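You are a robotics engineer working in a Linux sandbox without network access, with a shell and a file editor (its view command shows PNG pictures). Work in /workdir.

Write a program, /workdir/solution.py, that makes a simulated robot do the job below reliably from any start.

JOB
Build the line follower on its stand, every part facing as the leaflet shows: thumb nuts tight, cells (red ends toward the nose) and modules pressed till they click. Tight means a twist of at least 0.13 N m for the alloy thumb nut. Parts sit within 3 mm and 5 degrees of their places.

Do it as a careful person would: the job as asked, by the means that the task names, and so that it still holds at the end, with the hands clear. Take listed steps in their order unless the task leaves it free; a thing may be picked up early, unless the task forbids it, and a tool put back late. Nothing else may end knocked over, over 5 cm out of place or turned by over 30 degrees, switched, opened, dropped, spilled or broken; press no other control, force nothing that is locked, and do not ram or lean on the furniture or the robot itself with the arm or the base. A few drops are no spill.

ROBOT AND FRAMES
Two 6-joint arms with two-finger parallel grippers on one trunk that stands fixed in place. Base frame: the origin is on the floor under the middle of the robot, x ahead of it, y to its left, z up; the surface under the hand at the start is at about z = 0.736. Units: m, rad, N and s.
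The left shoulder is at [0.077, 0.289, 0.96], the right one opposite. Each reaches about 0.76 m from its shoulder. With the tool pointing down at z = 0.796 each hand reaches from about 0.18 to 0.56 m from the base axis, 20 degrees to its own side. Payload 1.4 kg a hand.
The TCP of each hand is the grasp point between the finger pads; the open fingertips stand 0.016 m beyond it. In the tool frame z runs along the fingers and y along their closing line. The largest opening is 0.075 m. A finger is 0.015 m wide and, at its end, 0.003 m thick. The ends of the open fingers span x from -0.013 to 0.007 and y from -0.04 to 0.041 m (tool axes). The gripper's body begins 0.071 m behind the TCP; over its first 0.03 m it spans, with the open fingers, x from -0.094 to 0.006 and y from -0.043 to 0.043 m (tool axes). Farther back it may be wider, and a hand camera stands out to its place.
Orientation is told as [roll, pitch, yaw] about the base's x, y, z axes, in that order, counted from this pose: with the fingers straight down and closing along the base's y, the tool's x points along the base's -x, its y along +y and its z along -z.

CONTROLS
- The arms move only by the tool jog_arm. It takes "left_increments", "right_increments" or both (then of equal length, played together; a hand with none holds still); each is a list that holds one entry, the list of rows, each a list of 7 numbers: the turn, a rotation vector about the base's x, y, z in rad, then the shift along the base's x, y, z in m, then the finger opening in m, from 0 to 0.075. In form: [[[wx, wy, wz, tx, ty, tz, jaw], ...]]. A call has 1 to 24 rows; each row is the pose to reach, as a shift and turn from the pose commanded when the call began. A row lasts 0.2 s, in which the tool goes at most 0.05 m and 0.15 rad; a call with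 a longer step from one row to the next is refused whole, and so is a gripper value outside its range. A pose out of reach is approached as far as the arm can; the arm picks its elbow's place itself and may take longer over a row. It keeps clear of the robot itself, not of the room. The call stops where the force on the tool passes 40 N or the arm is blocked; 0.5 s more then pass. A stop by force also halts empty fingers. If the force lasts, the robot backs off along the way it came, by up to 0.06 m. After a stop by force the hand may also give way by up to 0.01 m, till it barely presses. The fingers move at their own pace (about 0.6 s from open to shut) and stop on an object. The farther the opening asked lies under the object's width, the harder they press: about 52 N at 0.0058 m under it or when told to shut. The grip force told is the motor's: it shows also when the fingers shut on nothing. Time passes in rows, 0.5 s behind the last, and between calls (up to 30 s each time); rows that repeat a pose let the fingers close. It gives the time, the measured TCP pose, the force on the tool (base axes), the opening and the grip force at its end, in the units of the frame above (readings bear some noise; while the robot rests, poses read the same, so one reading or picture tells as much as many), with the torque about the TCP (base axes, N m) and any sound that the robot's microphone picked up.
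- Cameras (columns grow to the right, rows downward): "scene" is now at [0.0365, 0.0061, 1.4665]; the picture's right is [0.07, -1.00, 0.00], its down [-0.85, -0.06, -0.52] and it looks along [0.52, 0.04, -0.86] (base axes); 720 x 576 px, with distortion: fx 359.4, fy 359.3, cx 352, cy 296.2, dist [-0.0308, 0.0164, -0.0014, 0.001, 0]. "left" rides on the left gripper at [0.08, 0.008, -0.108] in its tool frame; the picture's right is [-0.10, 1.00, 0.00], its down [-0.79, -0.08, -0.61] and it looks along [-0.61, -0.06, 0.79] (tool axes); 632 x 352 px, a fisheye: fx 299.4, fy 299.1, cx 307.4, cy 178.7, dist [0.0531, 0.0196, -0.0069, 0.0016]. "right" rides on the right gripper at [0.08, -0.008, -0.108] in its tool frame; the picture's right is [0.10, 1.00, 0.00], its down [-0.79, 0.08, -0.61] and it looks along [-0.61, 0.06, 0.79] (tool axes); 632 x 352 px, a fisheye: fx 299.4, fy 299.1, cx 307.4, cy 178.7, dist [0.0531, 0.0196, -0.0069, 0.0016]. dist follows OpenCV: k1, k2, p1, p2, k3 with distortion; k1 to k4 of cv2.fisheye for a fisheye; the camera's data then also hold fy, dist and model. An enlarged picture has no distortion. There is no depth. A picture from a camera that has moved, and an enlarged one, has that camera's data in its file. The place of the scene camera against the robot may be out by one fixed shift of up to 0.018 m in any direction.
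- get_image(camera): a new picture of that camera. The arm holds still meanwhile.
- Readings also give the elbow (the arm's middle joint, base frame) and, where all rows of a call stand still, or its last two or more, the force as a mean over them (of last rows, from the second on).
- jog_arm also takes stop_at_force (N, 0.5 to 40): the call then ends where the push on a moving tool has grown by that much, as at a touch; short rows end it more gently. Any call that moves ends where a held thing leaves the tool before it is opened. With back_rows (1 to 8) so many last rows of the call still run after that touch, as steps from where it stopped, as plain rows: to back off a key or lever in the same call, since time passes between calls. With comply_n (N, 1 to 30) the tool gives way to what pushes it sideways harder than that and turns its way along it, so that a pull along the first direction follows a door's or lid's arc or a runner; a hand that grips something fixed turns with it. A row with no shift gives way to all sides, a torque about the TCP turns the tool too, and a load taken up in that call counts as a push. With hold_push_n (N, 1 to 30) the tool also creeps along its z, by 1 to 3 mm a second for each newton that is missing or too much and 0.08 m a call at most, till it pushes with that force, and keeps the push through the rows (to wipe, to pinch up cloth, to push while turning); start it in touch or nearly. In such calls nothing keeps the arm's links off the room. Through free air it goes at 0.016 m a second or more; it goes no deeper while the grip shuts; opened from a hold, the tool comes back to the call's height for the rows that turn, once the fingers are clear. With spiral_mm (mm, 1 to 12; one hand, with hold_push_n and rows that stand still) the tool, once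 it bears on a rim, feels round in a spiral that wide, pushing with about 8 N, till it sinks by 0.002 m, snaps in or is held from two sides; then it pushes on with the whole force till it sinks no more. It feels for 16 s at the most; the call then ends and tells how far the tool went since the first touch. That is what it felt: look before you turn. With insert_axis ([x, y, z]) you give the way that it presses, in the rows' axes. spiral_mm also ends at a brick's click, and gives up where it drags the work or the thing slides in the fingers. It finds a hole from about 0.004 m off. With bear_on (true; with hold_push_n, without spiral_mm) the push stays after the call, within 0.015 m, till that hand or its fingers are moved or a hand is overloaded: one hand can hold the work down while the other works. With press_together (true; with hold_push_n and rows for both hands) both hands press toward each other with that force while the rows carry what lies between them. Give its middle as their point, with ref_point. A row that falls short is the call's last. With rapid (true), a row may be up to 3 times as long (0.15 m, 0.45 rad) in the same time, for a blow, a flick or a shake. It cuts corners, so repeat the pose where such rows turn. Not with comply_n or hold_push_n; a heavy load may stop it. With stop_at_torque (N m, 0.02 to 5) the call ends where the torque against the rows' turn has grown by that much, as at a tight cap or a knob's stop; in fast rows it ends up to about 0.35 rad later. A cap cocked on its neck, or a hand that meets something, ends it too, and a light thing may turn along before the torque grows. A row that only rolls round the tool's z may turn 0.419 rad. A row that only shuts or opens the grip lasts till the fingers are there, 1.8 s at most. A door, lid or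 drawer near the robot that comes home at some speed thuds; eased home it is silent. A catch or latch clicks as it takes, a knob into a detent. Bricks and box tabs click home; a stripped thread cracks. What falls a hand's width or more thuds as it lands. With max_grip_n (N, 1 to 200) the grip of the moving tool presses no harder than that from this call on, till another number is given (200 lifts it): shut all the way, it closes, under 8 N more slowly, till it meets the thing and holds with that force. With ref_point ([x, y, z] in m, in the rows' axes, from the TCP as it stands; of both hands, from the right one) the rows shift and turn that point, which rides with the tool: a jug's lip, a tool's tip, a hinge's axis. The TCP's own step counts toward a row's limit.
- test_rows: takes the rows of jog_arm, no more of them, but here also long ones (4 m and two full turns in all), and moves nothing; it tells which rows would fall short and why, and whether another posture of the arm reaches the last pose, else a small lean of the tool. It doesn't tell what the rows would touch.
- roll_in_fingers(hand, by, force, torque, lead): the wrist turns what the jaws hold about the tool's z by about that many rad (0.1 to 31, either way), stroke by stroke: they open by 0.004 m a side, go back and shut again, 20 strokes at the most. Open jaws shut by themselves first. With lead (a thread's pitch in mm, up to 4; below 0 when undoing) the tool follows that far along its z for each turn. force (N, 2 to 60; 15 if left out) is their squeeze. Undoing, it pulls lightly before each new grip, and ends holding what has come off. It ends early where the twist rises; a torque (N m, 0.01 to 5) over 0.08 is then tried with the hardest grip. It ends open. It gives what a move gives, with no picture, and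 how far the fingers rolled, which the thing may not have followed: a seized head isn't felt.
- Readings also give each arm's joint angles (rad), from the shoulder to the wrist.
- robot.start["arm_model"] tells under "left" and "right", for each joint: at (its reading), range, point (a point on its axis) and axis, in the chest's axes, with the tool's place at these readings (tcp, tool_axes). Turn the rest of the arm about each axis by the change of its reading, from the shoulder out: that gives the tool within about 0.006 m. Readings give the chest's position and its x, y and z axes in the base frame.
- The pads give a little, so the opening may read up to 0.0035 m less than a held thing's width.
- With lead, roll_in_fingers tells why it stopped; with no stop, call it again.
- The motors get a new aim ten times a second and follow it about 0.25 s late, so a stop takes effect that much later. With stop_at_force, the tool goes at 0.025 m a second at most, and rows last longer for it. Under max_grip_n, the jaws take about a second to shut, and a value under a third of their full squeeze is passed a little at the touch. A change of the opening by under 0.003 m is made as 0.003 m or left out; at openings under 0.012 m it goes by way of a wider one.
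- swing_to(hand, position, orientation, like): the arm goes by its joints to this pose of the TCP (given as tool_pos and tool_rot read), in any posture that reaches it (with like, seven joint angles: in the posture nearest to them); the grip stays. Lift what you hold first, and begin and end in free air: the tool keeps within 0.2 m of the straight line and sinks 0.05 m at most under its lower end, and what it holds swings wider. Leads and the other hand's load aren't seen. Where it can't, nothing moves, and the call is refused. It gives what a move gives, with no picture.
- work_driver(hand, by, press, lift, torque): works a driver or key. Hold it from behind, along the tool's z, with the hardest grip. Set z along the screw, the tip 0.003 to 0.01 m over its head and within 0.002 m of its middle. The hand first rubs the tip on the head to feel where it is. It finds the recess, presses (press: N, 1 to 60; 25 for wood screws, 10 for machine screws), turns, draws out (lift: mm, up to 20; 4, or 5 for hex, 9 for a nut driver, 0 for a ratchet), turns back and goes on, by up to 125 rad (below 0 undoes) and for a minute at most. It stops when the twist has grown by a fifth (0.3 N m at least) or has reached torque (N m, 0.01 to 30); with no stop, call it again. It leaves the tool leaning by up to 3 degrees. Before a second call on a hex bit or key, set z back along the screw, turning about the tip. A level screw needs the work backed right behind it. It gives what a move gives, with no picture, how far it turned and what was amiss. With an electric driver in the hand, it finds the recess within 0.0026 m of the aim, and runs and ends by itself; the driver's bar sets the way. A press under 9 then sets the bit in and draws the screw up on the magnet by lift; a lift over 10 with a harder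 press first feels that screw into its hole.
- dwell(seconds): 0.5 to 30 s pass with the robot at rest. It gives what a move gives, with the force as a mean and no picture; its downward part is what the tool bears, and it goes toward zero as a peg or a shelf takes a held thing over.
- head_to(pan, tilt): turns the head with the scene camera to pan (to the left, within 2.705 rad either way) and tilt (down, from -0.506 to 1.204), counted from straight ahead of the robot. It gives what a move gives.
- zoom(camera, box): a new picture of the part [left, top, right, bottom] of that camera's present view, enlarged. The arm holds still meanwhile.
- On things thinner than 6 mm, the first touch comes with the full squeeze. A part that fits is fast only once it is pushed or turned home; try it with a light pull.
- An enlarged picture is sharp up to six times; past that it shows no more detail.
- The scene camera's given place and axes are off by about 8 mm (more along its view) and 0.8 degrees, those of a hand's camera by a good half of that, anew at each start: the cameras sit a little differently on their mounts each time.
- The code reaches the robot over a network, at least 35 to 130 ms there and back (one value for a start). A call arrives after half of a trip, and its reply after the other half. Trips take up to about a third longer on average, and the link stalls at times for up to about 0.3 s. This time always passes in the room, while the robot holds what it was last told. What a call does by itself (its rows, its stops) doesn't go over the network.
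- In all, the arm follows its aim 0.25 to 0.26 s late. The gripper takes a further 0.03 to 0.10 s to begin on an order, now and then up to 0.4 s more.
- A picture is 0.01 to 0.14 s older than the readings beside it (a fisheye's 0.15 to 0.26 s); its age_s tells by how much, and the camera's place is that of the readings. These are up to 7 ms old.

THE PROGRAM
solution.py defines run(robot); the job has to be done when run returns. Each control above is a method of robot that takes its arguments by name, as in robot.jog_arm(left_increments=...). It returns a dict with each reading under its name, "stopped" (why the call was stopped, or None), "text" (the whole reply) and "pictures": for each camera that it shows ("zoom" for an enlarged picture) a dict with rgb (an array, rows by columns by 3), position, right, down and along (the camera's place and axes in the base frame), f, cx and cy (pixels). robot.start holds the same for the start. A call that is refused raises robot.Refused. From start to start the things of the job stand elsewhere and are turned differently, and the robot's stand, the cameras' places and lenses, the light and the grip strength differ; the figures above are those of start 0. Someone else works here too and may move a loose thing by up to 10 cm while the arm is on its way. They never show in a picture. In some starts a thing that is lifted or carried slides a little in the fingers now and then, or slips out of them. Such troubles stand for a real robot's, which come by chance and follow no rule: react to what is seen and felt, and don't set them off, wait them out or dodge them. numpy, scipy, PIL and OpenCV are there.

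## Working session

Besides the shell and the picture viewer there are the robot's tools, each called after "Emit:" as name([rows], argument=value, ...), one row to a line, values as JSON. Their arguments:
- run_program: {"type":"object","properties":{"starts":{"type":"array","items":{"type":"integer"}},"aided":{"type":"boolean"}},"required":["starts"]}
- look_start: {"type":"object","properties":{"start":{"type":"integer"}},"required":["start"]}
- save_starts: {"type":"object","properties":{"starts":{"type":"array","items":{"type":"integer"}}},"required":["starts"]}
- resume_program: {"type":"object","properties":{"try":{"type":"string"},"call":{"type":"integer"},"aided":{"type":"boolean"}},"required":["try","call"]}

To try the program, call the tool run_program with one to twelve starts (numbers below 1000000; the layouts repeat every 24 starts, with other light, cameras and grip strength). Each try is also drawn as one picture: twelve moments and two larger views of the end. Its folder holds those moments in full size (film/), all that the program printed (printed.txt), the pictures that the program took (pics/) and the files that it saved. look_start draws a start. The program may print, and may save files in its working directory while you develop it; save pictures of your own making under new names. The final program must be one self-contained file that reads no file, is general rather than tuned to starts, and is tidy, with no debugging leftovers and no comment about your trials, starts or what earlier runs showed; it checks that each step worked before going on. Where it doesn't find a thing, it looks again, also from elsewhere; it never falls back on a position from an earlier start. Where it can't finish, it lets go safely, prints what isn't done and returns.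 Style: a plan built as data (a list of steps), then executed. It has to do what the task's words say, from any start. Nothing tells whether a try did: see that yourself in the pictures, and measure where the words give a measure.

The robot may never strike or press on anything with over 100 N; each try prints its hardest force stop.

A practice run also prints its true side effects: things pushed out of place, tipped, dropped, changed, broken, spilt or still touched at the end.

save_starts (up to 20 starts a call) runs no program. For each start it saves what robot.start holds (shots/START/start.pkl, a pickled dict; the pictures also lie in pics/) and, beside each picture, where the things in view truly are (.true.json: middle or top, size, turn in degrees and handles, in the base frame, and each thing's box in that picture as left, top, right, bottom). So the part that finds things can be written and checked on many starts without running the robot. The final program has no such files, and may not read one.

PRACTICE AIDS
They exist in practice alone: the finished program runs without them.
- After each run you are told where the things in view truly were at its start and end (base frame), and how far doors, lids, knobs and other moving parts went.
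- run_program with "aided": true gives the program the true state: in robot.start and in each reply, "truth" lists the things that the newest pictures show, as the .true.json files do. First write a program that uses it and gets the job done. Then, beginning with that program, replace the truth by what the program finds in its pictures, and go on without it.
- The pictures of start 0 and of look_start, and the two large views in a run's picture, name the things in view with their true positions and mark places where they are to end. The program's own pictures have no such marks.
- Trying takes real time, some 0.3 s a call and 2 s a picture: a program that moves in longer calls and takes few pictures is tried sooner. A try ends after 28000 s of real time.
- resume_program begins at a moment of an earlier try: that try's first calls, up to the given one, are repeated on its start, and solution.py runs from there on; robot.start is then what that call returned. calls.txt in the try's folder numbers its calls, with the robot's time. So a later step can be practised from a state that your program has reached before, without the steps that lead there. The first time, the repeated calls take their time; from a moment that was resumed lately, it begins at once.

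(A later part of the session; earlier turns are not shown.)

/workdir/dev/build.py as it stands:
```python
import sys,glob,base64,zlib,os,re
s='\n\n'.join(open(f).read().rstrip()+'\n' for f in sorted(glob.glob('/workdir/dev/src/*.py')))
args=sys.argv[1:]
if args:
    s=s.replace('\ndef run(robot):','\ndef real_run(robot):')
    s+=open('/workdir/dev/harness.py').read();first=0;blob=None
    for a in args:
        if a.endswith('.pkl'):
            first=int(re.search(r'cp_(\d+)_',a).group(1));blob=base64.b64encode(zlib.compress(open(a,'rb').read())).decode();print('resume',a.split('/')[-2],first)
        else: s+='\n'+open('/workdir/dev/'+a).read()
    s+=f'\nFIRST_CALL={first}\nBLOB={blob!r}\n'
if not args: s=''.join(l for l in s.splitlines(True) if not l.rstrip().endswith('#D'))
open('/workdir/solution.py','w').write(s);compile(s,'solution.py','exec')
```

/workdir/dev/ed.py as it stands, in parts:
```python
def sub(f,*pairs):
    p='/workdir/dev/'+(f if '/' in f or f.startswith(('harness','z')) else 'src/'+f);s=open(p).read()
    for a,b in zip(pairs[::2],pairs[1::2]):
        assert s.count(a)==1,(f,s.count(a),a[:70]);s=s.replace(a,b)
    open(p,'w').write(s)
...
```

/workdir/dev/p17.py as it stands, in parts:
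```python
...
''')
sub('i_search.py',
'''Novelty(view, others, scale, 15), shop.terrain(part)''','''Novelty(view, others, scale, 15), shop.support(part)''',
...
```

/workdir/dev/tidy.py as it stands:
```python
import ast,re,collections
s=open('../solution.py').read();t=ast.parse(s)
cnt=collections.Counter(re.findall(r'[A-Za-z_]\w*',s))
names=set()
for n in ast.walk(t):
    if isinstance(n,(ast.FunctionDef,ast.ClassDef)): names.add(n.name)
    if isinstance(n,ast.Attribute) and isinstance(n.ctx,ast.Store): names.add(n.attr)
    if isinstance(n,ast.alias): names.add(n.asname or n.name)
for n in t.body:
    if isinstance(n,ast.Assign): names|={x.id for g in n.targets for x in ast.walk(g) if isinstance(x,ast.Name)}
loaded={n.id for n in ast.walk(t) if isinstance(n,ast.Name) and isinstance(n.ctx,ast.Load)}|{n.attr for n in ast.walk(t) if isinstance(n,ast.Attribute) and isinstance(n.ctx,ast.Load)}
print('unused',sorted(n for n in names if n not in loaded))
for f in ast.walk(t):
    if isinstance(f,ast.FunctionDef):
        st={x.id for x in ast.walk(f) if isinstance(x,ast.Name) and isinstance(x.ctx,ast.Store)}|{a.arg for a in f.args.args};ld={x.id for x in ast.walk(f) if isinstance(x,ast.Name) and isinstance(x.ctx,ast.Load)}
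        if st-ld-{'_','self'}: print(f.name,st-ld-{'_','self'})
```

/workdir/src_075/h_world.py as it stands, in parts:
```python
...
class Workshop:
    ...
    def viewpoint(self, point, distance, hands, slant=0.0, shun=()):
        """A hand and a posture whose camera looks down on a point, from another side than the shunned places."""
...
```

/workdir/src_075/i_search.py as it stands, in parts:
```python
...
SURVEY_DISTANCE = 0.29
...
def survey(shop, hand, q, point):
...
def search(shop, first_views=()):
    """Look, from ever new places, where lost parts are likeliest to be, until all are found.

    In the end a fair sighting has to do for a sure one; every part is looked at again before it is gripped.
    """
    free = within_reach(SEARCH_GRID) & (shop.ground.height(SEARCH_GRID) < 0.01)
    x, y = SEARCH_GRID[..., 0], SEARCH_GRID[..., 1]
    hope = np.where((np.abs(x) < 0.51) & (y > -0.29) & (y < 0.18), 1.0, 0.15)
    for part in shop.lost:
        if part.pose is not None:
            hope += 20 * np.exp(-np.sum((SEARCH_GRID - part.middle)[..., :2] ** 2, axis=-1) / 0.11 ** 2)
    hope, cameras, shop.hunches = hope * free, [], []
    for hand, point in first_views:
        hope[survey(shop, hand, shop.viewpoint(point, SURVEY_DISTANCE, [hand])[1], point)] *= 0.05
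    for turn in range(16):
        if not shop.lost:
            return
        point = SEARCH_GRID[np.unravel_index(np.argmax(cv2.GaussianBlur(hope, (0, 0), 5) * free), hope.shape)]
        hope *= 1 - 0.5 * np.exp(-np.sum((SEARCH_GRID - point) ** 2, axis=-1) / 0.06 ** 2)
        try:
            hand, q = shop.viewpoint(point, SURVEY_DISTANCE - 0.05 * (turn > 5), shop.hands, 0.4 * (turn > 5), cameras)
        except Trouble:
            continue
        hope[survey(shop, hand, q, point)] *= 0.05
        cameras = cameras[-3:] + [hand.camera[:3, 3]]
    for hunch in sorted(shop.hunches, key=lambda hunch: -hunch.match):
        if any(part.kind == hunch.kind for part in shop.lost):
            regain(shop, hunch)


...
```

```bash
cd /workdir/dev; cat src/e_arm.py; sed -n 400,410p ../runs/074_start17/calls.txt | cut -c1-400
```

```text
# ----------------------------------------------------------------------------
# An arm: its kinematics, its calibration from pictures and its moves
# ----------------------------------------------------------------------------

TOOL_DOWN = np.diag([-1.0, 1, -1])
LINKS = np.array([[0, 0, 0], [20, 0, 0], [0, 0, 264], [245, 0, 60], [74, 0, 0], [0, 0, 0]]) * MM
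JOINT_AXES, JOINT_SIGNS = (2, 1, 1, 1, 2, 0), (1, 1, 1, 1, -1, 1)
WRIST_TO_TOOL = frame(rot_y(np.pi / 2), (0.1663, 0, -0.044))
JOINT_LOW = np.array([-1.6, -1.5, -1.05, -1.5, -1.5, -2.03])
JOINT_HIGH = np.array([1.6, 2.0, 1.4, 1.5, 1.5, 2.03])
READ_ZEROS = np.array([0, 0, 90, 0, 90, 0]) * DEG
LINK_MASSES = np.array([0.15, 1.14, 0.69, 0.46, 0.37, 0.9])
LINK_MIDDLES = np.array([[0, 0, 0], [0, 0, 130], [125, 0, 55], [50, 0, 0], [10, 0, 0], [70, 0, -20]]) * MM
MOTOR_STIFFNESS = np.array([80.0, 80, 80, 10, 10, 10])
FLEX = np.array([0.03, 0.056, 0.035, 0.05, 0.055, 0.04])
ROWS_LATE = np.repeat([0.3, 0.75], 3)
AIM_NOISE = np.repeat([0.0017, 0.5 * MM], 3)
GEAR_PLAY = np.array([2.7, 0, 0, 0, 0.7, 0.9]) * 1e-3
OPEN = 0.075


class Trouble(Exception):
    """A step did not go as planned."""


def link_frames(q):
    """The frames of the six links for joint angles (..., 6), from the arm's foot."""
    frames = [np.eye(4)]
    for k in range(6):
        frames.append(frames[-1] @ frame(rot_axis(JOINT_AXES[k], JOINT_SIGNS[k] * q[..., k]), LINKS[k]))
    return np.stack(frames[1:], axis=-3)


def forward(q):
    return link_frames(q)[..., 5, :, :] @ WRIST_TO_TOOL


def backward(T):
    """Joint angles for tool poses (..., 4, 4); the elbow is held straight where a pose is too far."""
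    wrist = T @ inverse(WRIST_TO_TOOL)
    x, y, z = np.moveaxis(wrist[..., :3, 3], -1, 0)
    swing = np.arctan2(y, x)
    hand = rot_z(-swing) @ wrist[..., :3, :3]
    lean = -np.arcsin(np.clip(hand[..., 1, 0], -1, 1))
    pitch = np.arctan2(-hand[..., 2, 0], hand[..., 0, 0])
    rest = rot_z(lean) @ rot_y(-pitch) @ hand
    out, up = np.hypot(x, y) - LINKS[1, 0] - LINKS[4, 0] * np.cos(pitch), z + LINKS[4, 0] * np.sin(pitch)
    upper, fore = LINKS[2, 2], norm(LINKS[3])
    bend = np.arccos(np.clip((out ** 2 + up ** 2 - upper ** 2 - fore ** 2) / (2 * upper * fore), -1, 1))
    shoulder = np.arctan2(out, up) - np.arctan2(fore * np.sin(bend), upper + fore * np.cos(bend))
    elbow = bend - np.arctan2(LINKS[3, 0], LINKS[3, 2])
    return np.stack([swing, shoulder, elbow, pitch - shoulder - elbow, lean,
                     np.arctan2(rest[..., 2, 1], rest[..., 1, 1])], axis=-1)


def joint_lines(q):
    frames = link_frames(q)
    axes = np.stack([JOINT_SIGNS[k] * frames[..., k, :3, JOINT_AXES[k]] for k in range(6)], axis=-2)
    return frames, axes, frames[..., :3, 3]


def jacobian(q, point):
    """The twist about a point of the hand (rows) for a turn of each joint (columns)."""
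    _, axes, origins = joint_lines(q)
    return np.swapaxes(np.concatenate([axes, np.cross(axes, point[..., None, :] - origins)], axis=-1), -1, -2)


def gravity_torques(q):
    frames, axes, origins = joint_lines(q)
    middles = (frames[..., :3, :3] @ LINK_MIDDLES[:, :, None])[..., 0] + origins
    carried = np.cumsum(LINK_MASSES[::-1])[::-1, None]
    moments = np.flip(np.cumsum(np.flip(middles * LINK_MASSES[:, None], -2), axis=-2), -2) - carried * origins
    return np.sum(np.cross(moments, [0, 0, -9.81]) * axes, axis=-1)


def aim_scatter(q):
    """How far the aim of each motor strays from what is asked."""
    return np.minimum(np.linalg.norm(np.linalg.pinv(jacobian(q, forward(q)[:3, 3])) * AIM_NOISE, axis=1), 0.012)


def read_pose(reply, hand):
    turn = Rotation.from_euler("xyz", reply[hand + "_tool_rot"]).as_matrix()
    return frame(turn @ TOOL_DOWN, reply[hand + "_tool_pos"])


def camera_pose(picture):
    left, _, right = np.linalg.svd(np.c_[picture["right"], picture["down"], picture["along"]])
    return frame(left @ right, picture["position"])


class Calibration:
    """Where a hand truly is, in the board's frame, at given motor readings.

    The unknowns are the pose of the arm's foot, offsets of the joints, their give under
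    gravity and the seat of the tool. What the newest picture adds is trusted near where it was taken.
    """

    SPREAD = np.r_[0.01, 0.01, 0.03, 0.02, 0.02, 0.02, 0.02, 0.05, 0.07, 0.1, 0.04, 0.05,
                   1e-4, 0.002, 0.004, 0.015, 0.015, 0.01, 0.01, 0.01, 0.01, 0.0015, 0.0015, 0.0015]
    UNEXPLAINED = np.r_[0.002, 0.002, 0.002, 0.0008, 0.0008, 0.0006]

    def __init__(self, foot):
        self.first_foot = foot
        self.sightings = []
        self.covariance = np.diag(self.SPREAD ** 2)
        self.latest = (np.zeros(6), np.zeros(6))
        self.adopt(np.zeros(24))

    def adopt(self, values):
        self.values = values
        self.foot = moved(self.first_foot, values[:6])
        self.seat = moved(np.eye(4), values[18:])

    def slack(self, q):
        return self.values[6:12] + self.values[12:18] * gravity_torques(q)

    def modelled(self, q):
        return self.foot @ forward(q + self.slack(q)) @ self.seat

    def local(self, q):
        where, residual = self.latest
        return residual * np.exp(-np.sum((q - where) ** 2) / 0.4 ** 2)

    def pose(self, q):
        return moved(self.modelled(q), self.local(q))

    def rough_joints(self, T):
        true = backward(inverse(self.foot) @ T @ inverse(self.seat))
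        return true - self.slack(true - self.values[6:12])

    def joints(self, T):
        q = self.rough_joints(T)
        for _ in range(2):
            true = backward(inverse(self.foot) @ moved(T, -self.local(q)) @ inverse(self.seat))
            q = true - self.slack(q)
        return q

    def jacobian(self, q, point):
        J = jacobian(q + self.slack(q), apply(inverse(self.foot), point))
        return np.kron(np.eye(2), self.foot[:3, :3]) @ J

    def slopes(self, q):
        """The twist of the tool for a change of each unknown."""
        T = self.modelled(q)
        J = self.jacobian(q, T[:3, 3])
        return np.c_[carry_twist(self.foot[:3, 3], T[:3, 3]), J, J * gravity_torques(q), np.kron(np.eye(2), T[:3, :3])]

    def doubt(self, q):
        """The covariance of the tool's pose."""
        slopes = self.slopes(q)
        return slopes @ self.covariance @ slopes.T + np.diag(self.UNEXPLAINED ** 2)

    def learn(self, q, pose, covariance):
        self.sightings = [s for s in self.sightings if norm(s[0] - q) > 0.08][-39:]
        self.sightings.append((q, pose, np.linalg.inv(covariance + np.diag(self.UNEXPLAINED ** 2))))
        for _ in range(3 if len(self.sightings) < 4 else 1):
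            normal, pull = np.diag(self.SPREAD ** -2), -self.values / self.SPREAD ** 2
            for where, seen, weight in self.sightings:
                slopes, miss = self.slopes(where), difference(seen, self.modelled(where))
                weight = weight / max(1.0, miss @ weight @ miss / 25) ** (len(self.sightings) > 5)
                normal += slopes.T @ weight @ slopes
                pull += slopes.T @ weight @ miss
            self.covariance = np.linalg.inv(normal)
            self.adopt(self.values + self.covariance @ pull)
        self.latest = (q, difference(pose, self.modelled(q)))


class Friction:
    """How far each motor's aim has to lead its joint: against its turning and, as a sag, either way.

    Both have a fixed part and a part that grows with the load.
    """

    SPREAD = np.array([0.0025, 0.025, 0.035, 0.002])

    def __init__(self):
        self.values = np.c_[np.array([5.5, 6, 5.5, 9, 10, 10]) * 1e-3, np.full(6, 0.145), np.full(6, 0.035),
                            np.zeros(6)]
        self.covariance = np.tile(np.diag(self.SPREAD ** 2), (6, 1, 1))

    @staticmethod
    def terms(q, direction, load=0.0):
        torque = gravity_torques(q) / MOTOR_STIFFNESS
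        return np.stack(np.broadcast_arrays(direction, direction * np.abs(load - torque), -torque, 1), axis=-1)

    def lead(self, q, direction, load=0.0):
        return np.sum(self.terms(q, direction, load) * self.values, axis=-1)

    def learn(self, q, direction, short):
        """Take in by how much the joints that had a direction fell short."""
        terms = self.terms(q, direction) * np.abs(direction)[:, None]
        self.covariance += 0.06 * (np.diag(self.SPREAD ** 2) - self.covariance)
        linked = np.einsum("jab,jb->ja", self.covariance, terms)
        gain = linked / (np.sum(linked * terms, axis=1) + aim_scatter(q) ** 2)[:, None]
        self.covariance -= gain[:, :, None] * linked[:, None]
        self.values = np.clip(self.values + gain * (direction * np.clip(direction * short, -0.014, 0.008))[:, None],
                              [0.001, 0.07, -0.05, -0.006], [0.018, 0.2, 0.12, 0.006])


class Arm:
    """Moves are planned in joint angles; each joint's aim leads it by its friction and its play."""

    def __init__(self, robot, hand, board):
        self.robot, self.hand = robot, hand
        self.side = 1 if hand == "left" else -1
        self.stand = shift(0.06, 0.3 * self.side, 0.96)
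        self.calibration = Calibration(inverse(board) @ self.stand)
        self.friction, self.weight = Friction(), 0.0
        self.jaw, self.clicks = OPEN, 0
        self.q = self.aim = self.motors = backward(inverse(self.stand) @ read_pose(robot.start, hand))
        self.take(robot.start)

    def take_pose(self, reading, angles=None):
        """Blend the readings of tool and joints; the links follow the motors once the gears' play is used up."""
        tool = inverse(self.stand) @ reading
        motors = backward(tool)
        J = jacobian(motors, tool[:3, 3]) * np.repeat([1, 7], 3)[:, None]
        signs = np.where(np.equal(JOINT_AXES, 1), 1, -self.side)
        told, trust = (self.motors, 0.05) if angles is None else ((np.delete(angles, 2) - READ_ZEROS) * signs, 1)
        self.motors = motors + np.linalg.solve(J.T @ J + trust * np.eye(6), trust * (told - motors))
        driven = self.motors - FLEX * (self.aim - self.motors)
        self.q = np.clip(self.q, driven - GEAR_PLAY, driven + GEAR_PLAY)

    def take(self, reply):
        """Take in the readings of a reply."""
        if reply.get("stopped"):
            self.aim = backward(inverse(self.stand) @ read_pose(reply, self.hand))
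        self.gap, self.angles = reply[self.hand + "_finger_gap"], list(reply[self.hand + "_joint angles"])
        self.take_pose(read_pose(reply, self.hand), self.angles)
        self.listen(reply)
        self.twist, self.rested = reply[self.hand + "_wrist_torque"][2], False
        self.force, self.reply = self.calibration.foot[:3, :3] @ reply[self.hand + "_ft_force"], {k: v for k, v in reply.items() if k != 'pictures'}  #D

    def listen(self, reply):
        sounds = " ".join(line for line in reply.get("text", "").splitlines() if "heard" in line)
        self.clicks += sounds.count("snap") + sounds.count("click")
        if sounds or reply.get('stopped'): say('SOUND', sounds, reply.get('stopped'))  #D

    @property
    def pose(self):
        return self.calibration.pose(self.q)

    def joints(self, T):
        return self.calibration.joints(T)

    def aim_for(self, q, direction, load=0.0):
        """The aims that bring the joints to these angles from a direction, or let them rest there."""
        carrying = self.weight * jacobian(q, forward(q)[..., :3, 3])[..., 5, :] / MOTOR_STIFFNESS
        return q + direction * GEAR_PLAY + self.friction.lead(q, direction, load) + carrying + load

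    def send(self, aims, jaws=None, **options):
        """Play joint aims, one a row, with more rows put in where a step is too long."""
        jaws = [self.jaw] * len(aims) if jaws is None else jaws
        limit = np.array([0.14, 0.046]) * (3 if options.get("rapid") else 1)
        rows, last = [], self.aim
        for aim, jaw in zip(aims, jaws):
            count = 1
            while True:
                steps = np.linspace(last, aim, count + 1)
                poses = forward(steps)
                if np.all(np.linalg.norm(difference(poses[1:], poses[:-1]).reshape(-1, 2, 3), axis=2) < limit):
                    break
                count += 1
            rows += [(step, jaw) for step in steps[1:]]
            last = aim
        for first in range(0, len(rows), 24):
            batch = rows[first:first + 24]
            start = forward(self.aim)
            increments = [[*difference(forward(aim), start).tolist(), float(jaw)] for aim, jaw in batch]
            reply = self.robot.jog_arm(**{self.hand + "_increments": [increments]}, **options)
            if "out of reach" in reply["text"]:
                reply["stopped"] = reply["stopped"] or "out of reach"
            self.aim, self.jaw = batch[-1]
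            self.take(reply)
            if reply["stopped"]:
                self.swing(self.aim)
                break
        return reply

    def swing(self, aim):
        """Set the aim outright, to one near by: after a stop of either hand, this makes the aim known again."""
        pose = self.stand @ forward(aim)
        turn = Rotation.from_matrix(pose[:3, :3] @ TOOL_DOWN).as_euler("xyz")
        try:
            reply = self.robot.swing_to(hand=self.hand, position=pose[:3, 3].tolist(), orientation=turn.tolist(),
                                        like=self.angles)
        except self.robot.Refused:
            say('SWING REFUSED', traceback.format_exc()[-300:])  #D
            row = [*difference(forward(aim), forward(self.aim)).tolist(), self.jaw]
            reply = self.robot.jog_arm(**{self.hand + "_increments": [[row, row]]}, rapid=True)
        self.aim = aim
        self.take(reply)

    def aims_along(self, start, path):
        """Aims for a path and for a last row at its end, led by as much as the joints lag; also the directions."""
        steps = np.diff(np.vstack([start, path, path[-1]]), axis=0)
        directions = np.clip(steps[:-1] / 1e-3, -1, 1)
        aims = self.aim_for(np.array(path), directions)
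        return [*(aims + ROWS_LATE * (steps[:-1] + steps[1:]) / 2), aims[-1]], directions

    def follow(self, path, **options):
        """Lead the joints through a path of joint angles, one a row, and learn their friction."""
        start = self.q
        aims, directions = self.aims_along(start, path)
        reply = self.send(aims, **options)
        if not reply["stopped"]:
            steady = (np.abs(directions[-2:].mean(0)) == 1) & (np.abs(path[-1] - start) > 0.005)
            slow = len(path) > 2 and np.abs(path[-1] - path[-3]).max() < 0.04
            self.friction.learn(self.q, directions[-1] * steady * slow, path[-1] - self.q)
        return reply

    def line(self, T, step=0.02):
        """Joint angles along the straight way to a pose."""
        start = self.pose
        twist = difference(T, start)
        count = int(max(norm(twist[3:]) / step, norm(twist[:3]) / 0.12)) + 1
        return [self.joints(between(start, T, (k + 1) / count)) for k in range(count)]

    def approach(self, T):
        """Go straight to a pose, ever more slowly."""
        start = self.pose
        length = max(norm(T[:3, 3] - start[:3, 3]), 0.002)
        left = [gap / length for gap in (0.06, 0.045, 0.03, 0.018, 0.009, 0.004, 0.0015, 0) if gap < 0.85 * length]
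        return self.follow([self.joints(between(T, start, share)) for share in left])

    def nudge(self, miss, point, gauge):
        """Make up a small twist about a point with the joints that do it most surely; tells whether they were free."""
        slopes = self.calibration.jacobian(self.q, point)
        J, miss, scatter = gauge @ slopes, gauge @ miss, aim_scatter(self.q)
        best = (np.inf, np.zeros(6))
        for chosen in list(itertools.product((0, 1), repeat=6))[1:]:
            used = J * chosen
            turn = np.linalg.solve(used.T @ used + np.eye(6) / 0.05 ** 2, used.T @ miss)
            cost = np.sum((used @ turn - miss) ** 2) + 0.5 * np.sum((used * scatter) ** 2)
            best = min(best, (cost, turn), key=lambda item: item[0])
        start, direction = self.q, np.sign(best[1])
        meant = start + np.clip(best[1], -0.05, 0.05) - 0.3 * direction * scatter
        stopped = self.send([self.aim_for(meant, direction)] * 3)["stopped"]
        short = direction * np.maximum(direction * (meant - self.q), 0)
        free = not stopped and norm(slopes[3:] @ short) < max(3.5 * MM, 0.6 * norm(slopes[3:] @ (meant - start)))
        if free:
            self.friction.learn(self.q, direction, meant - self.q)
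        say('    nudge', best[1] / MM, (self.q - start) / MM, '' if free else 'BLOCKED')  #D
        return free

    def settle(self, T, point, gauge, tries=4):
        """Nudge the tool to a pose; the gauge turns a twist about a point into multiples of what is allowed."""
        blocked = 0
        for _ in range(tries):
            miss = twist_of(T @ inverse(self.pose), point)
            if np.abs(gauge @ miss).max() < 1 or blocked > 1:
                break
            blocked += not self.nudge(miss, point, gauge)

    def loaded(self, q, point, wrench):
        """What is to be added to the aims so that the tool bears on a point with this torque and force."""
        return self.calibration.jacobian(q, point).T @ wrench / MOTOR_STIFFNESS

    def bear_down(self, point, forces):
        """Press down on a point with each of these forces for a row; the motors also have to wind up their gears."""
        loads = np.outer(forces, self.loaded(self.q, point, np.r_[0, 0, 0, -UP]))
        return self.send(list(self.aim_for(self.q, np.clip(loads / 0.03, -1, 1), loads) + FLEX * loads))

    def grip(self, *openings):
        """Move the fingers to each of some openings in turn, and let the joints rest."""
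        jaws = [openings[0], *openings]
        return self.send([self.aim_for(self.q, np.zeros(6))] * len(jaws), jaws)
400 831.5 s zoom
401 834.4 s jog_arm
402 835.2 s swing_to
403 837.6 s jog_arm
404 838.0 s zoom
405 840.7 s jog_arm
406 841.4 s swing_to
407 843.2 s jog_arm
408 844.0 s swing_to
409 847.3 s jog_arm
410 847.7 s zoom
```

```bash
cd /workdir/dev; python - <<'E'
from ed import sub
sub('i_search.py', '''            hand, q = shop.viewpoint(point, SURVEY_DISTANCE - 0.05 * (turn > 5), shop.hands, 0.4 * (turn > 5), cameras)
        except Trouble:
            continue
        hope[survey(shop, hand, q, point)] *= 0.05
''', '''            hand, q = shop.viewpoint(point, SURVEY_DISTANCE - 0.05 * (turn > 5), shop.hands, 0.4 * (turn > 5), cameras)
            hope[survey(shop, hand, q, point)] *= 0.05
        except Trouble:
            continue
''')
E
cat src/h_world.py; cat src/n_plan.py
```

```text
# ----------------------------------------------------------------------------
# What is known of the bench, and getting about above it
# ----------------------------------------------------------------------------

FOLDED = np.array([0.3, -0.5, 0.2, 1.4, 0, 0])
STRAY_HEIGHT = 0.02
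CLOSE_DISTANCE = 0.19


@dataclass(eq=False)
class Part:
    kind: str
    pose: np.ndarray
    fitted: str = ""
    on_rest: bool = False
    on_chassis: bool = False
    thread: float = 0.0
    match: float = 1.0

    @property
    def solid(self):
        return SOLIDS[self.kind]

    @property
    def body(self):
        return self.solid, self.pose

    @property
    def middle(self):
        return apply(self.pose, self.solid.middle)

    @property
    def in_the_way(self):
        """Whether it has been left on the chassis or has fallen onto it."""
        return self.middle[2] > STRAY_HEIGHT and not (self.fitted or self.on_rest)


class Workshop:
    """The two hands and the parts that lie about or are fitted; a held part belongs to its hand."""

    def __init__(self, robot):
        self.robot, board = robot, find_board(robot)
        self.hands = [Hand(robot, name, board) for name in ("left", "right")]
        self.fixtures = [(BENCH, np.eye(4)), (CHASSIS, np.eye(4))]
        self.room = [(WALLS, np.eye(4)), (PLINTH, inverse(board))]
        self.bench = Terrain(self.fixtures)
        self.ground = Terrain(self.room, self.bench)
        self.parts = [Part(kind, pose, on_rest=True) for kind, pose in RESTS]
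        self.lost = [Part(kind, None) for kind in LOOSE]
        self.working, self.hunches = None, []
        globals()['SHOP'] = self  #D

    def landmarks(self, without=None):
        return self.fixtures + [part.body
                                for part in self.parts if (part.fitted or part.on_rest) and part is not without]

    def clutter(self, without=None):
        return [part.body for part in self.parts if not (part.fitted or part.on_rest) and part is not without]

    def look(self, hand, point, width, without=None):
        """A view round a point, with its camera's pose corrected by the landmarks in it.

        The chassis has some play on its stand, so close views of it leave the bench out and count for more.
        """
        view, landmarks = hand.view(point, width), self.landmarks(without)
        close = int(width < 0.21
                    and np.all(np.abs(point - CHASSIS.middle) < CHASSIS.high - CHASSIS.middle + [0, 0, 0.03]))
        others = landmarks[:close] + self.clutter(without) + self.room + ([without.body] if without else [])
        hand.orient(view, landmarks[close:], others, 8 if close else 1)
        if not hand.held: snap('look', view, self.landmarks(), self.clutter() + hand.bodies())  #D
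        return view

    def terrain(self, without=None):
        """What a hand has to keep clear of."""
        return Terrain([part.body for part in self.parts if part is not without], self.ground)

    def support(self, without=None):
        """What a part can lie on: the same, less the margins along the walls and the plinth."""
        return Terrain([part.body for part in self.parts if part is not without], self.bench)

    def other(self, hand):
        return self.hands[hand is self.hands[0]]

    def folded(self, hand):
        return FOLDED * [hand.side, 1, 1, 1, 1, 1]

    def headroom(self, hand, q, terrain):
        """How far a hand, its load and its arm stay from everything, with margins fit for travel."""
        calibration, other = hand.calibration, self.other(hand)
        tool, spine = calibration.modelled(q), arm_spine(calibration, q)
        points = [opened(FINGERTIPS[::3], hand.jaw), opened(FINGER_ROOTS[::3], hand.jaw), HAND_BODY[::2]]
        if hand.held:
            points.append(apply(hand.hold, skin(hand.held.solid, 0.015)))
        points = apply(tool, np.vstack(points))
        theirs = np.vstack([arm_spine(other.calibration, other.q),
                            apply(other.pose, [[0, 0, -0.02], [0.08, 0, -0.11]])])
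        ours = np.concatenate([spine, points[..., ::12, :]], axis=-2)
        apart = np.linalg.norm(ours[..., None, :] - theirs, axis=-1).min((-1, -2)) - 0.11
        return np.minimum.reduce([terrain.clearance(points, 14), points[..., 2].min(-1) - STRAY_HEIGHT, apart,
                                  terrain.clearance(spine, ARM_RADIUS + 10) - ARM_RADIUS * MM])

    def way_up(self, hand, q, terrain):
        """Joint angles, from these straight up until the hand is above its surroundings."""
        pose = hand.calibration.pose(q)
        path = np.array([q] + [hand.joints(shift(z=0.015 * k) @ pose) for k in range(1, 7)])
        possible = np.all((path > JOINT_LOW - [0, 0, 0.1, 0, 0, 0]) & (path < JOINT_HIGH), axis=1)
        path = path[:1 + np.cumprod(possible[1:]).sum()]
        clear = np.minimum(self.headroom(hand, path, terrain), 0.008)
        return list(path[:1 + np.argmax(clear - 1e-4 * np.arange(len(path)))])

    def route(self, hand, start, end, terrain):
        """The shortest clear one of many arched ways between two postures, as a function of the share gone."""
        random, halfway = np.random.default_rng(0), (start + end) / 2
        lift = np.linalg.lstsq(jacobian(halfway, forward(halfway)[:3, 3])[3:, :4], UP, rcond=0.05)[0]
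        bulges = [np.r_[lift * height, 0, 0] for height in np.arange(0, 0.2, 0.02)]
        bulges += [(self.folded(hand) - halfway) * random.random() * [0, 1, 1, 1, 1, 0]
                   + random.normal(0, 0.15, 6) for _ in range(200)]

        def way(bulge, shares):
            arch = np.sqrt(np.sin(np.pi * np.clip(shares, 0, 1))) * np.minimum(1, 8 * np.minimum(shares, 1 - shares))
            return start + np.outer(shares, end - start) + np.outer(arch, bulge)

        first, last = (self.headroom(hand, q, terrain) for q in (start, end))
        for bulge in sorted(bulges, key=norm):
            q = way(bulge, np.linspace(0, 1, 41))
            at = forward(q)[:, :3, 3]
            needed = np.minimum.reduce([first + 0.2 * np.linalg.norm(at - at[0], axis=1), np.full(len(q), 0.02),
                                        last + 0.2 * np.linalg.norm(at - at[-1], axis=1)]) - 0.003
            allowed = (np.all(q > np.minimum.reduce([JOINT_LOW, start, end]) - 1e-6)
                       and np.all(q < np.maximum.reduce([JOINT_HIGH, start, end]) + 1e-6))
            if allowed and np.all(self.headroom(hand, q, terrain) > needed):
                return partial(way, bulge)
        raise Trouble(f"the {hand.hand} hand finds no clear way")

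    def travel(self, hand, q):
        """Take a hand to a posture: up out of any nook, over, and down into the new one."""
        other = self.other(hand)
        if norm(other.q - self.folded(other)) > 0.3 and norm(q - self.folded(hand)) > 0.3:
            self.travel(other, self.folded(other))
        if self.working is not hand:
            self.working = hand
            hand.swing(hand.aim)
        terrain = self.terrain()
        near = difference(hand.calibration.pose(q), hand.pose)
        if norm(near[3:5]) < 0.004 and norm(near[:3]) < 0.06:
            path = hand.line(hand.calibration.pose(q), 0.012)
        else:
            up, down = self.way_up(hand, hand.q, terrain), self.way_up(hand, q, terrain)[::-1]
            way = self.route(hand, up[-1], down[0], terrain)
            shares = np.linspace(0, 1, 101)
            poses = forward(way(shares))
            steps = np.linalg.norm(difference(poses[1:], poses[:-1]).reshape(-1, 2, 3), axis=2) / [0.3, 0.06]
            gone = np.r_[0, np.cumsum(steps.max(1) + 1e-6)]
            eased = (1 - np.cos(np.linspace(0, np.pi, int(1.3 * gone[-1]) + 4)[1:])) / 2
            path = [*up[1:], *way(np.interp(eased * gone[-1], gone, shares)), *down[len(down) == 1:]]
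        reply = hand.follow(path, rapid=True)
        say('  travel', hand.hand, len(path), 'to', hand.pose[:3, 3] / MM, 'miss', fmt(difference(hand.pose, hand.calibration.pose(q))), reply['stopped'])  #D
        if reply["stopped"]:
            raise Trouble(f"the {hand.hand} hand was stopped on its way: {reply['stopped']}")

    def viewpoint(self, point, distance, hands, slant=0.0, shun=()):
        """A hand and a posture whose camera looks down on a point, from another side than the shunned places."""
        turns = np.array([rot_z(azimuth) @ rot_x(np.pi - tilt) @ rot_z(roll) @ rot_x(-0.42)
                          for azimuth in np.arange(12) * np.pi / 6 for tilt in np.radians([8, 20, 32, 44])
                          for roll in np.arange(12) * np.pi / 6])
        sights = turns @ rot_x(0.42)[:, 2]
        cameras = frame(turns, point - distance * sights)
        terrain, choices = self.terrain(), []
        for hand in hands:
            q = hand.calibration.rough_joints(cameras @ inverse(hand.mount))
            cost = 3 * np.abs(np.arccos(-sights[:, 2]) - slant) + 0.15 * np.abs(q - hand.q).max(1) + strain(q)
            for place in shun:
                cost += 2 * np.exp(-np.sum((sights - unit(point - place)) ** 2, axis=1) / 0.4 ** 2)
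            margin = 0.015 + 3 * np.sqrt(hand.calibration.doubt(hand.q)[5, 5])
            good = np.flatnonzero(strain(q) < 1)
            good = good[self.headroom(hand, q[good], terrain) > min(margin, 0.06)]
            choices += [(cost[k], hand, q[k]) for k in good]
        if not choices:
            raise Trouble("no camera can be brought to look there")
        return min(choices, key=lambda choice: choice[0])[1:]

    def go_and_see(self, point, slant, shun=()):
        """Bring a camera close over a point; gives its hand."""
        hand, q = self.viewpoint(point, CLOSE_DISTANCE, self.hands, slant, shun)
        self.travel(hand, q)
        return hand
# ----------------------------------------------------------------------------
# The plan, in the order of the leaflet, and its execution
# ----------------------------------------------------------------------------


@dataclass(frozen=True)
class Step:
    """A part, its seat (mm and degrees) on the chassis or on an earlier step's part, the gates on its way,
    how it is made fast, and the earlier steps whose parts it clamps."""
    name: str
    kind: str
    base: "Step | None"
    seat: tuple
    gates: tuple
    fastening: str = "none"
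    clamps: tuple = ()


NEAR_BED, FAR_BED = ((Gate(26, (2, 1.5), (2, 2, 2), (0, 3 * side), beyond=0),
                      Gate(7.5, (0.8, 0.5), (1, 3, 1), (0, -0.4 * side), beyond=0, wall=(0, -side))) for side in SIDES)
BAR_POSTS = (Gate(17.2, (0.6, 0.6), (1.5, 1.5, 1.5), beyond=1), Gate(6, (0.6, 1), (1.5, 1.5, 1.5), beyond=1))
STUD = (Gate(6.5, (0.55, 0.55), (2, 2, 3)),)
CELL_HOLDER = (Gate(15, (0.6, 1.5), (4, 1.5, 1.5), (-0.7, 0)),
               Gate(9.4, (0.4, 0.9), (4, 1, 1), (0.2, 0), 0.8, benefit=0.7))
TWO_STUDS = (Gate(14, (0.7, 0.7), (1.5, 0.8, 0.45)),)
SOCKET = (Gate(4, (0.45, 0.7), (1.2, 1.2, 1.2), through=0.7, benefit=0.25, lowest=0.3),)

DECK = Step("upper deck", "deck", None, (12, 0, 54, 0), TWO_STUDS)
DRIVE = (
    Step("near drive unit", "drive unit", None, (114, -8.4, 36.5, 0), NEAR_BED),
    Step("far drive unit", "drive unit", None, (114, 8.4, 36.5, 180), FAR_BED),
    Step("clamp bar", "clamp bar", None, (114, 0, 48.8, 0), BAR_POSTS),
)
PLAN = [
    *DRIVE,
    Step("nut on the clamp bar", "thumb nut", None, (114, 0, 54.8, 0), STUD, "screw", DRIVE),
    Step("far cell", "cell", None, (12.25, 17.5, 35, 0), CELL_HOLDER, "click"),
    Step("near cell", "cell", None, (12.25, -17.5, 35, 0), CELL_HOLDER, "click"),
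    DECK,
    Step("front nut on the deck", "thumb nut", None, (-48, 0, 57, 0), STUD, "screw", (DECK,)),
    Step("rear nut on the deck", "thumb nut", None, (72, 0, 57, 0), STUD, "screw", (DECK,)),
    Step("buzzer", "buzzer", DECK, (-31, 0, 5.5, 0), SOCKET, "click"),
    Step("driver", "driver", DECK, (-2, 0, 5.5, 0), SOCKET, "click"),
    Step("controller", "controller", DECK, (29, 0, 5.5, 0), SOCKET, "click"),
    Step("range sensor", "range sensor", None, (-78.1, 0, 26.5, 0), SOCKET, "click"),
    Step("far line sensor", "line sensor", None, (-114.1, 29, 26.5, 0), SOCKET, "click"),
    Step("near line sensor", "line sensor", None, (-114.1, -29, 26.5, 0), SOCKET, "click"),
]
TRIES = 12


def fitted_in(shop, step):
    return next((part for part in shop.parts if part.fitted == step.name), None)


def seat_of(shop, step):
    seat = frame(rot_z(step.seat[3] * DEG), np.array(step.seat[:3]) * MM)
    if step.base is None:
        return seat
    base = fitted_in(shop, step.base)
    return (base.pose if base else seat_of(shop, step.base)) @ seat


def bring_forward(shop):
    """Parts that the growing robot would put out of reach are first laid in front of it."""
    for part in [part for part in shop.parts if not part.on_rest and part.middle[1] > 0]:
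        last = max(k for k, step in enumerate(PLAN) if step.kind == part.kind)
        now, later = (Journey(shop, part, seat_of(shop, PLAN[last])) for _ in range(2))
        later.terrain = Terrain([(SOLIDS[step.kind], seat_of(shop, step)) for step in PLAN[:last]], now.terrain)
        if abs(part.middle[0]) < 0.22 and not later.any_start().cost < now.any_start().cost + 1:
            hand = pick_up(shop, now)
            pose, _, opening = now.next_stop(hand, aside=True)
            put_down(shop, hand, pose, opening)


def fetch(shop, step, seat):
    """Take up a part for a seat, with stops for a new grip if need be.

    A nut is always stood upright first, as only then is it known how deep it sits in the fingers.
    Gives the hand, the part's pose in the seat and how far the fingers may open there.
    """
    journey = min((Journey(shop, part, seat) for part in shop.parts if part.kind == step.kind and not part.fitted),
                  key=lambda journey: (not journey.part.in_the_way, journey.best_start().cost), default=None)
    if journey is None:
        raise Trouble(f"no {step.kind} is to be found")
    for _ in range(6):
        hand = pick_up(shop, journey)
        pose, arrived, opening = journey.next_stop(hand, step.kind == "thumb nut" and journey.part.pose[2, 2] < 0.9)
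        if arrived:
            return hand, pose, opening
        put_down(shop, hand, pose, opening)
    raise Trouble(f"the {step.kind} cannot be turned the right way up")


def sits(shop, hand, part, pose):
    """Whether a part is seen in its seat, from where the hand is or else from two other places."""
    cameras = []
    for turn in range(3):
        hand = shop.go_and_see(part.middle, 0.5, cameras) if turn else hand
        cameras.append(hand.camera[:3, 3])
        if locate(shop, hand, part, [pose, part.pose, *overturned(part.kind, pose)], pose):
            level = nearest_likeness(part.kind, pose, part.pose)
            miss = twist_of(part.pose @ inverse(level), part.middle)
            if norm(miss[3:]) < 2.8 * MM and norm(miss[:3]) < 4.8 * DEG:
                part.pose = motion(miss * [0, 0, 1, 1, 1, 0], part.middle) @ level
                return True
    return False


def screw_down(shop, step, nut, seat):
    """Tighten a nut, and see anew how the clamped parts sit, as they may have shifted within their play."""
    hand = Spanner(shop, nut, seat).tighten()
    if not sits(shop, hand, nut, nearest_likeness(nut.kind, seat, nut.pose)):
        raise Trouble("the thumb nut is not all the way down")
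    shop.go_and_see(np.mean([fitted_in(shop, clamped).middle for clamped in step.clamps], axis=0), 0)
    for clamped in step.clamps:
        part = fitted_in(shop, clamped)
        if not sits(shop, shop.working, part, nearest_likeness(part.kind, seat_of(shop, clamped), part.pose)):
            print(f"The {clamped.name} is clamped, but is not seen to sit right.")


def carry_out(shop, step):
    """Bring a part to its seat, make it fast and see that it sits."""
    seat, part = seat_of(shop, step), fitted_in(shop, step)
    if part is None:
        hand, pose, opening = fetch(shop, step, seat)
        checkpoint('held', shop)  #D
        hand.held.thread = THREAD * (step.fastening == "screw")
        pose = shift(z=hand.held.thread) @ pose
        insert(shop, hand, pose, step.gates)
        if step.fastening == "click":
            press_home(shop, hand, pose, step.gates)
        else:
            bed_down(shop, hand, pose, step.gates)
        part = let_go(shop, hand, opening)
        part.on_chassis = True
        withdraw(hand)
        if step.fastening == "click" and not hand.clicks:
            hand = press_from_above(shop, part, pose)
        if not sits(shop, hand, part, pose):
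            if step.fastening != "click":
                raise Trouble(f"the {step.kind} does not sit right")
            print(f"The {step.name} has clicked, but is not seen to sit right.")
            part.pose = pose
        part.fitted = step.name
    if step.fastening == "screw":
        screw_down(shop, step, part, seat)


def recover(shop):
    """After a trouble, get both hands empty and clear."""
    for hand in shop.hands:
        if hand.held and hand.empty:
            lose(shop, hand.give_up())
        elif hand.held:
            pose, _, opening = Journey(shop, hand.held, hand.load).next_stop(hand, aside=True)
            put_down(shop, hand, pose, opening)
        elif hand.gap > hand.jaw + 0.002:
            hand.grip(min(hand.gap + 0.008, OPEN))
        way = shop.way_up(hand, hand.q, shop.terrain())[1:]
        if way and hand is shop.working:
            hand.follow(way)


def attempt(shop, action):
    """Try an action again and again, with things put in order after each trouble; gives the last trouble if all fail.

    A hand that was held up has learnt a false friction, which is forgotten, and it shuns that pose from then on.
    """
    trouble, frictions = None, {hand: hand.friction.values for hand in shop.hands}
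    for _ in range(TRIES):
        try:
            if trouble:
                recover(shop)
                search(shop)
            return action(shop)
        except (Trouble, shop.robot.Refused, ValueError, IndexError, cv2.error) as error:
            say('TROUBLE', error if isinstance(error, Trouble) else traceback.format_exc()[-700:], show=True)  #D
            trouble, hand = error.with_traceback(None), shop.working
            if hand:
                hand.friction.values, hand.mishaps = frictions[hand], (*hand.mishaps, hand.pose)
    return trouble


def learn_mounts(shop):
    for hand in shop.hands:
        hand.learn_mount()


def find_parts(shop):
    search(shop, [(hand, np.array([-x * hand.side, y, 0])) for hand in shop.hands[::-1]
                  for x, y in ((0.12, -0.08), (0.38, -0.12), (0.25, 0.07))])


def stand_clear(shop):
    recover(shop)
    for hand in sorted(shop.hands, key=lambda hand: hand is not shop.working):
        shop.travel(hand, shop.folded(hand))


def run(robot):
    try:
        shop, steps = Workshop(robot), list(PLAN)
    except (Trouble, robot.Refused) as trouble:
        print(f"Nothing is done, because {trouble}.")
        return
    trouble = attempt(shop, learn_mounts) or attempt(shop, find_parts)
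    checkpoint('ready', shop)  #D
    if not trouble:
        attempt(shop, bring_forward)
    while steps and not trouble:
        say('=== STEP', len(PLAN) - len(steps), steps[0].name)  #D
        trouble = attempt(shop, partial(carry_out, step=steps[0]))
        checkpoint(f'after{len(PLAN) - len(steps)}', shop)  #D
        steps = steps if trouble else steps[1:]
    if steps:
        print(f"Stopped because {trouble}. Not done: {', '.join(step.name for step in steps)}.")
    if attempt(shop, stand_clear):
        print("Not done: the hands could not be drawn back.")
```

```bash
cd /workdir/dev; python build.py; python tidy.py; awk 'length>120' ../solution.py | head; wc ../solution.py; cp ../solution.py ../final_075.py; rm -rf ../src_075; cp -r src ../src_075; df -h /workdir | tail -1; du -sh ../runs; free -m
```

```text
unused []
  3137  19659 156545 ../solution.py
/dev/vda        252G   22G   61G  27% /
20G	../runs
               total        used        free      shared  buff/cache   available
Mem:            3984         457        3451          13         362        3526
Swap:              0           0           0
```

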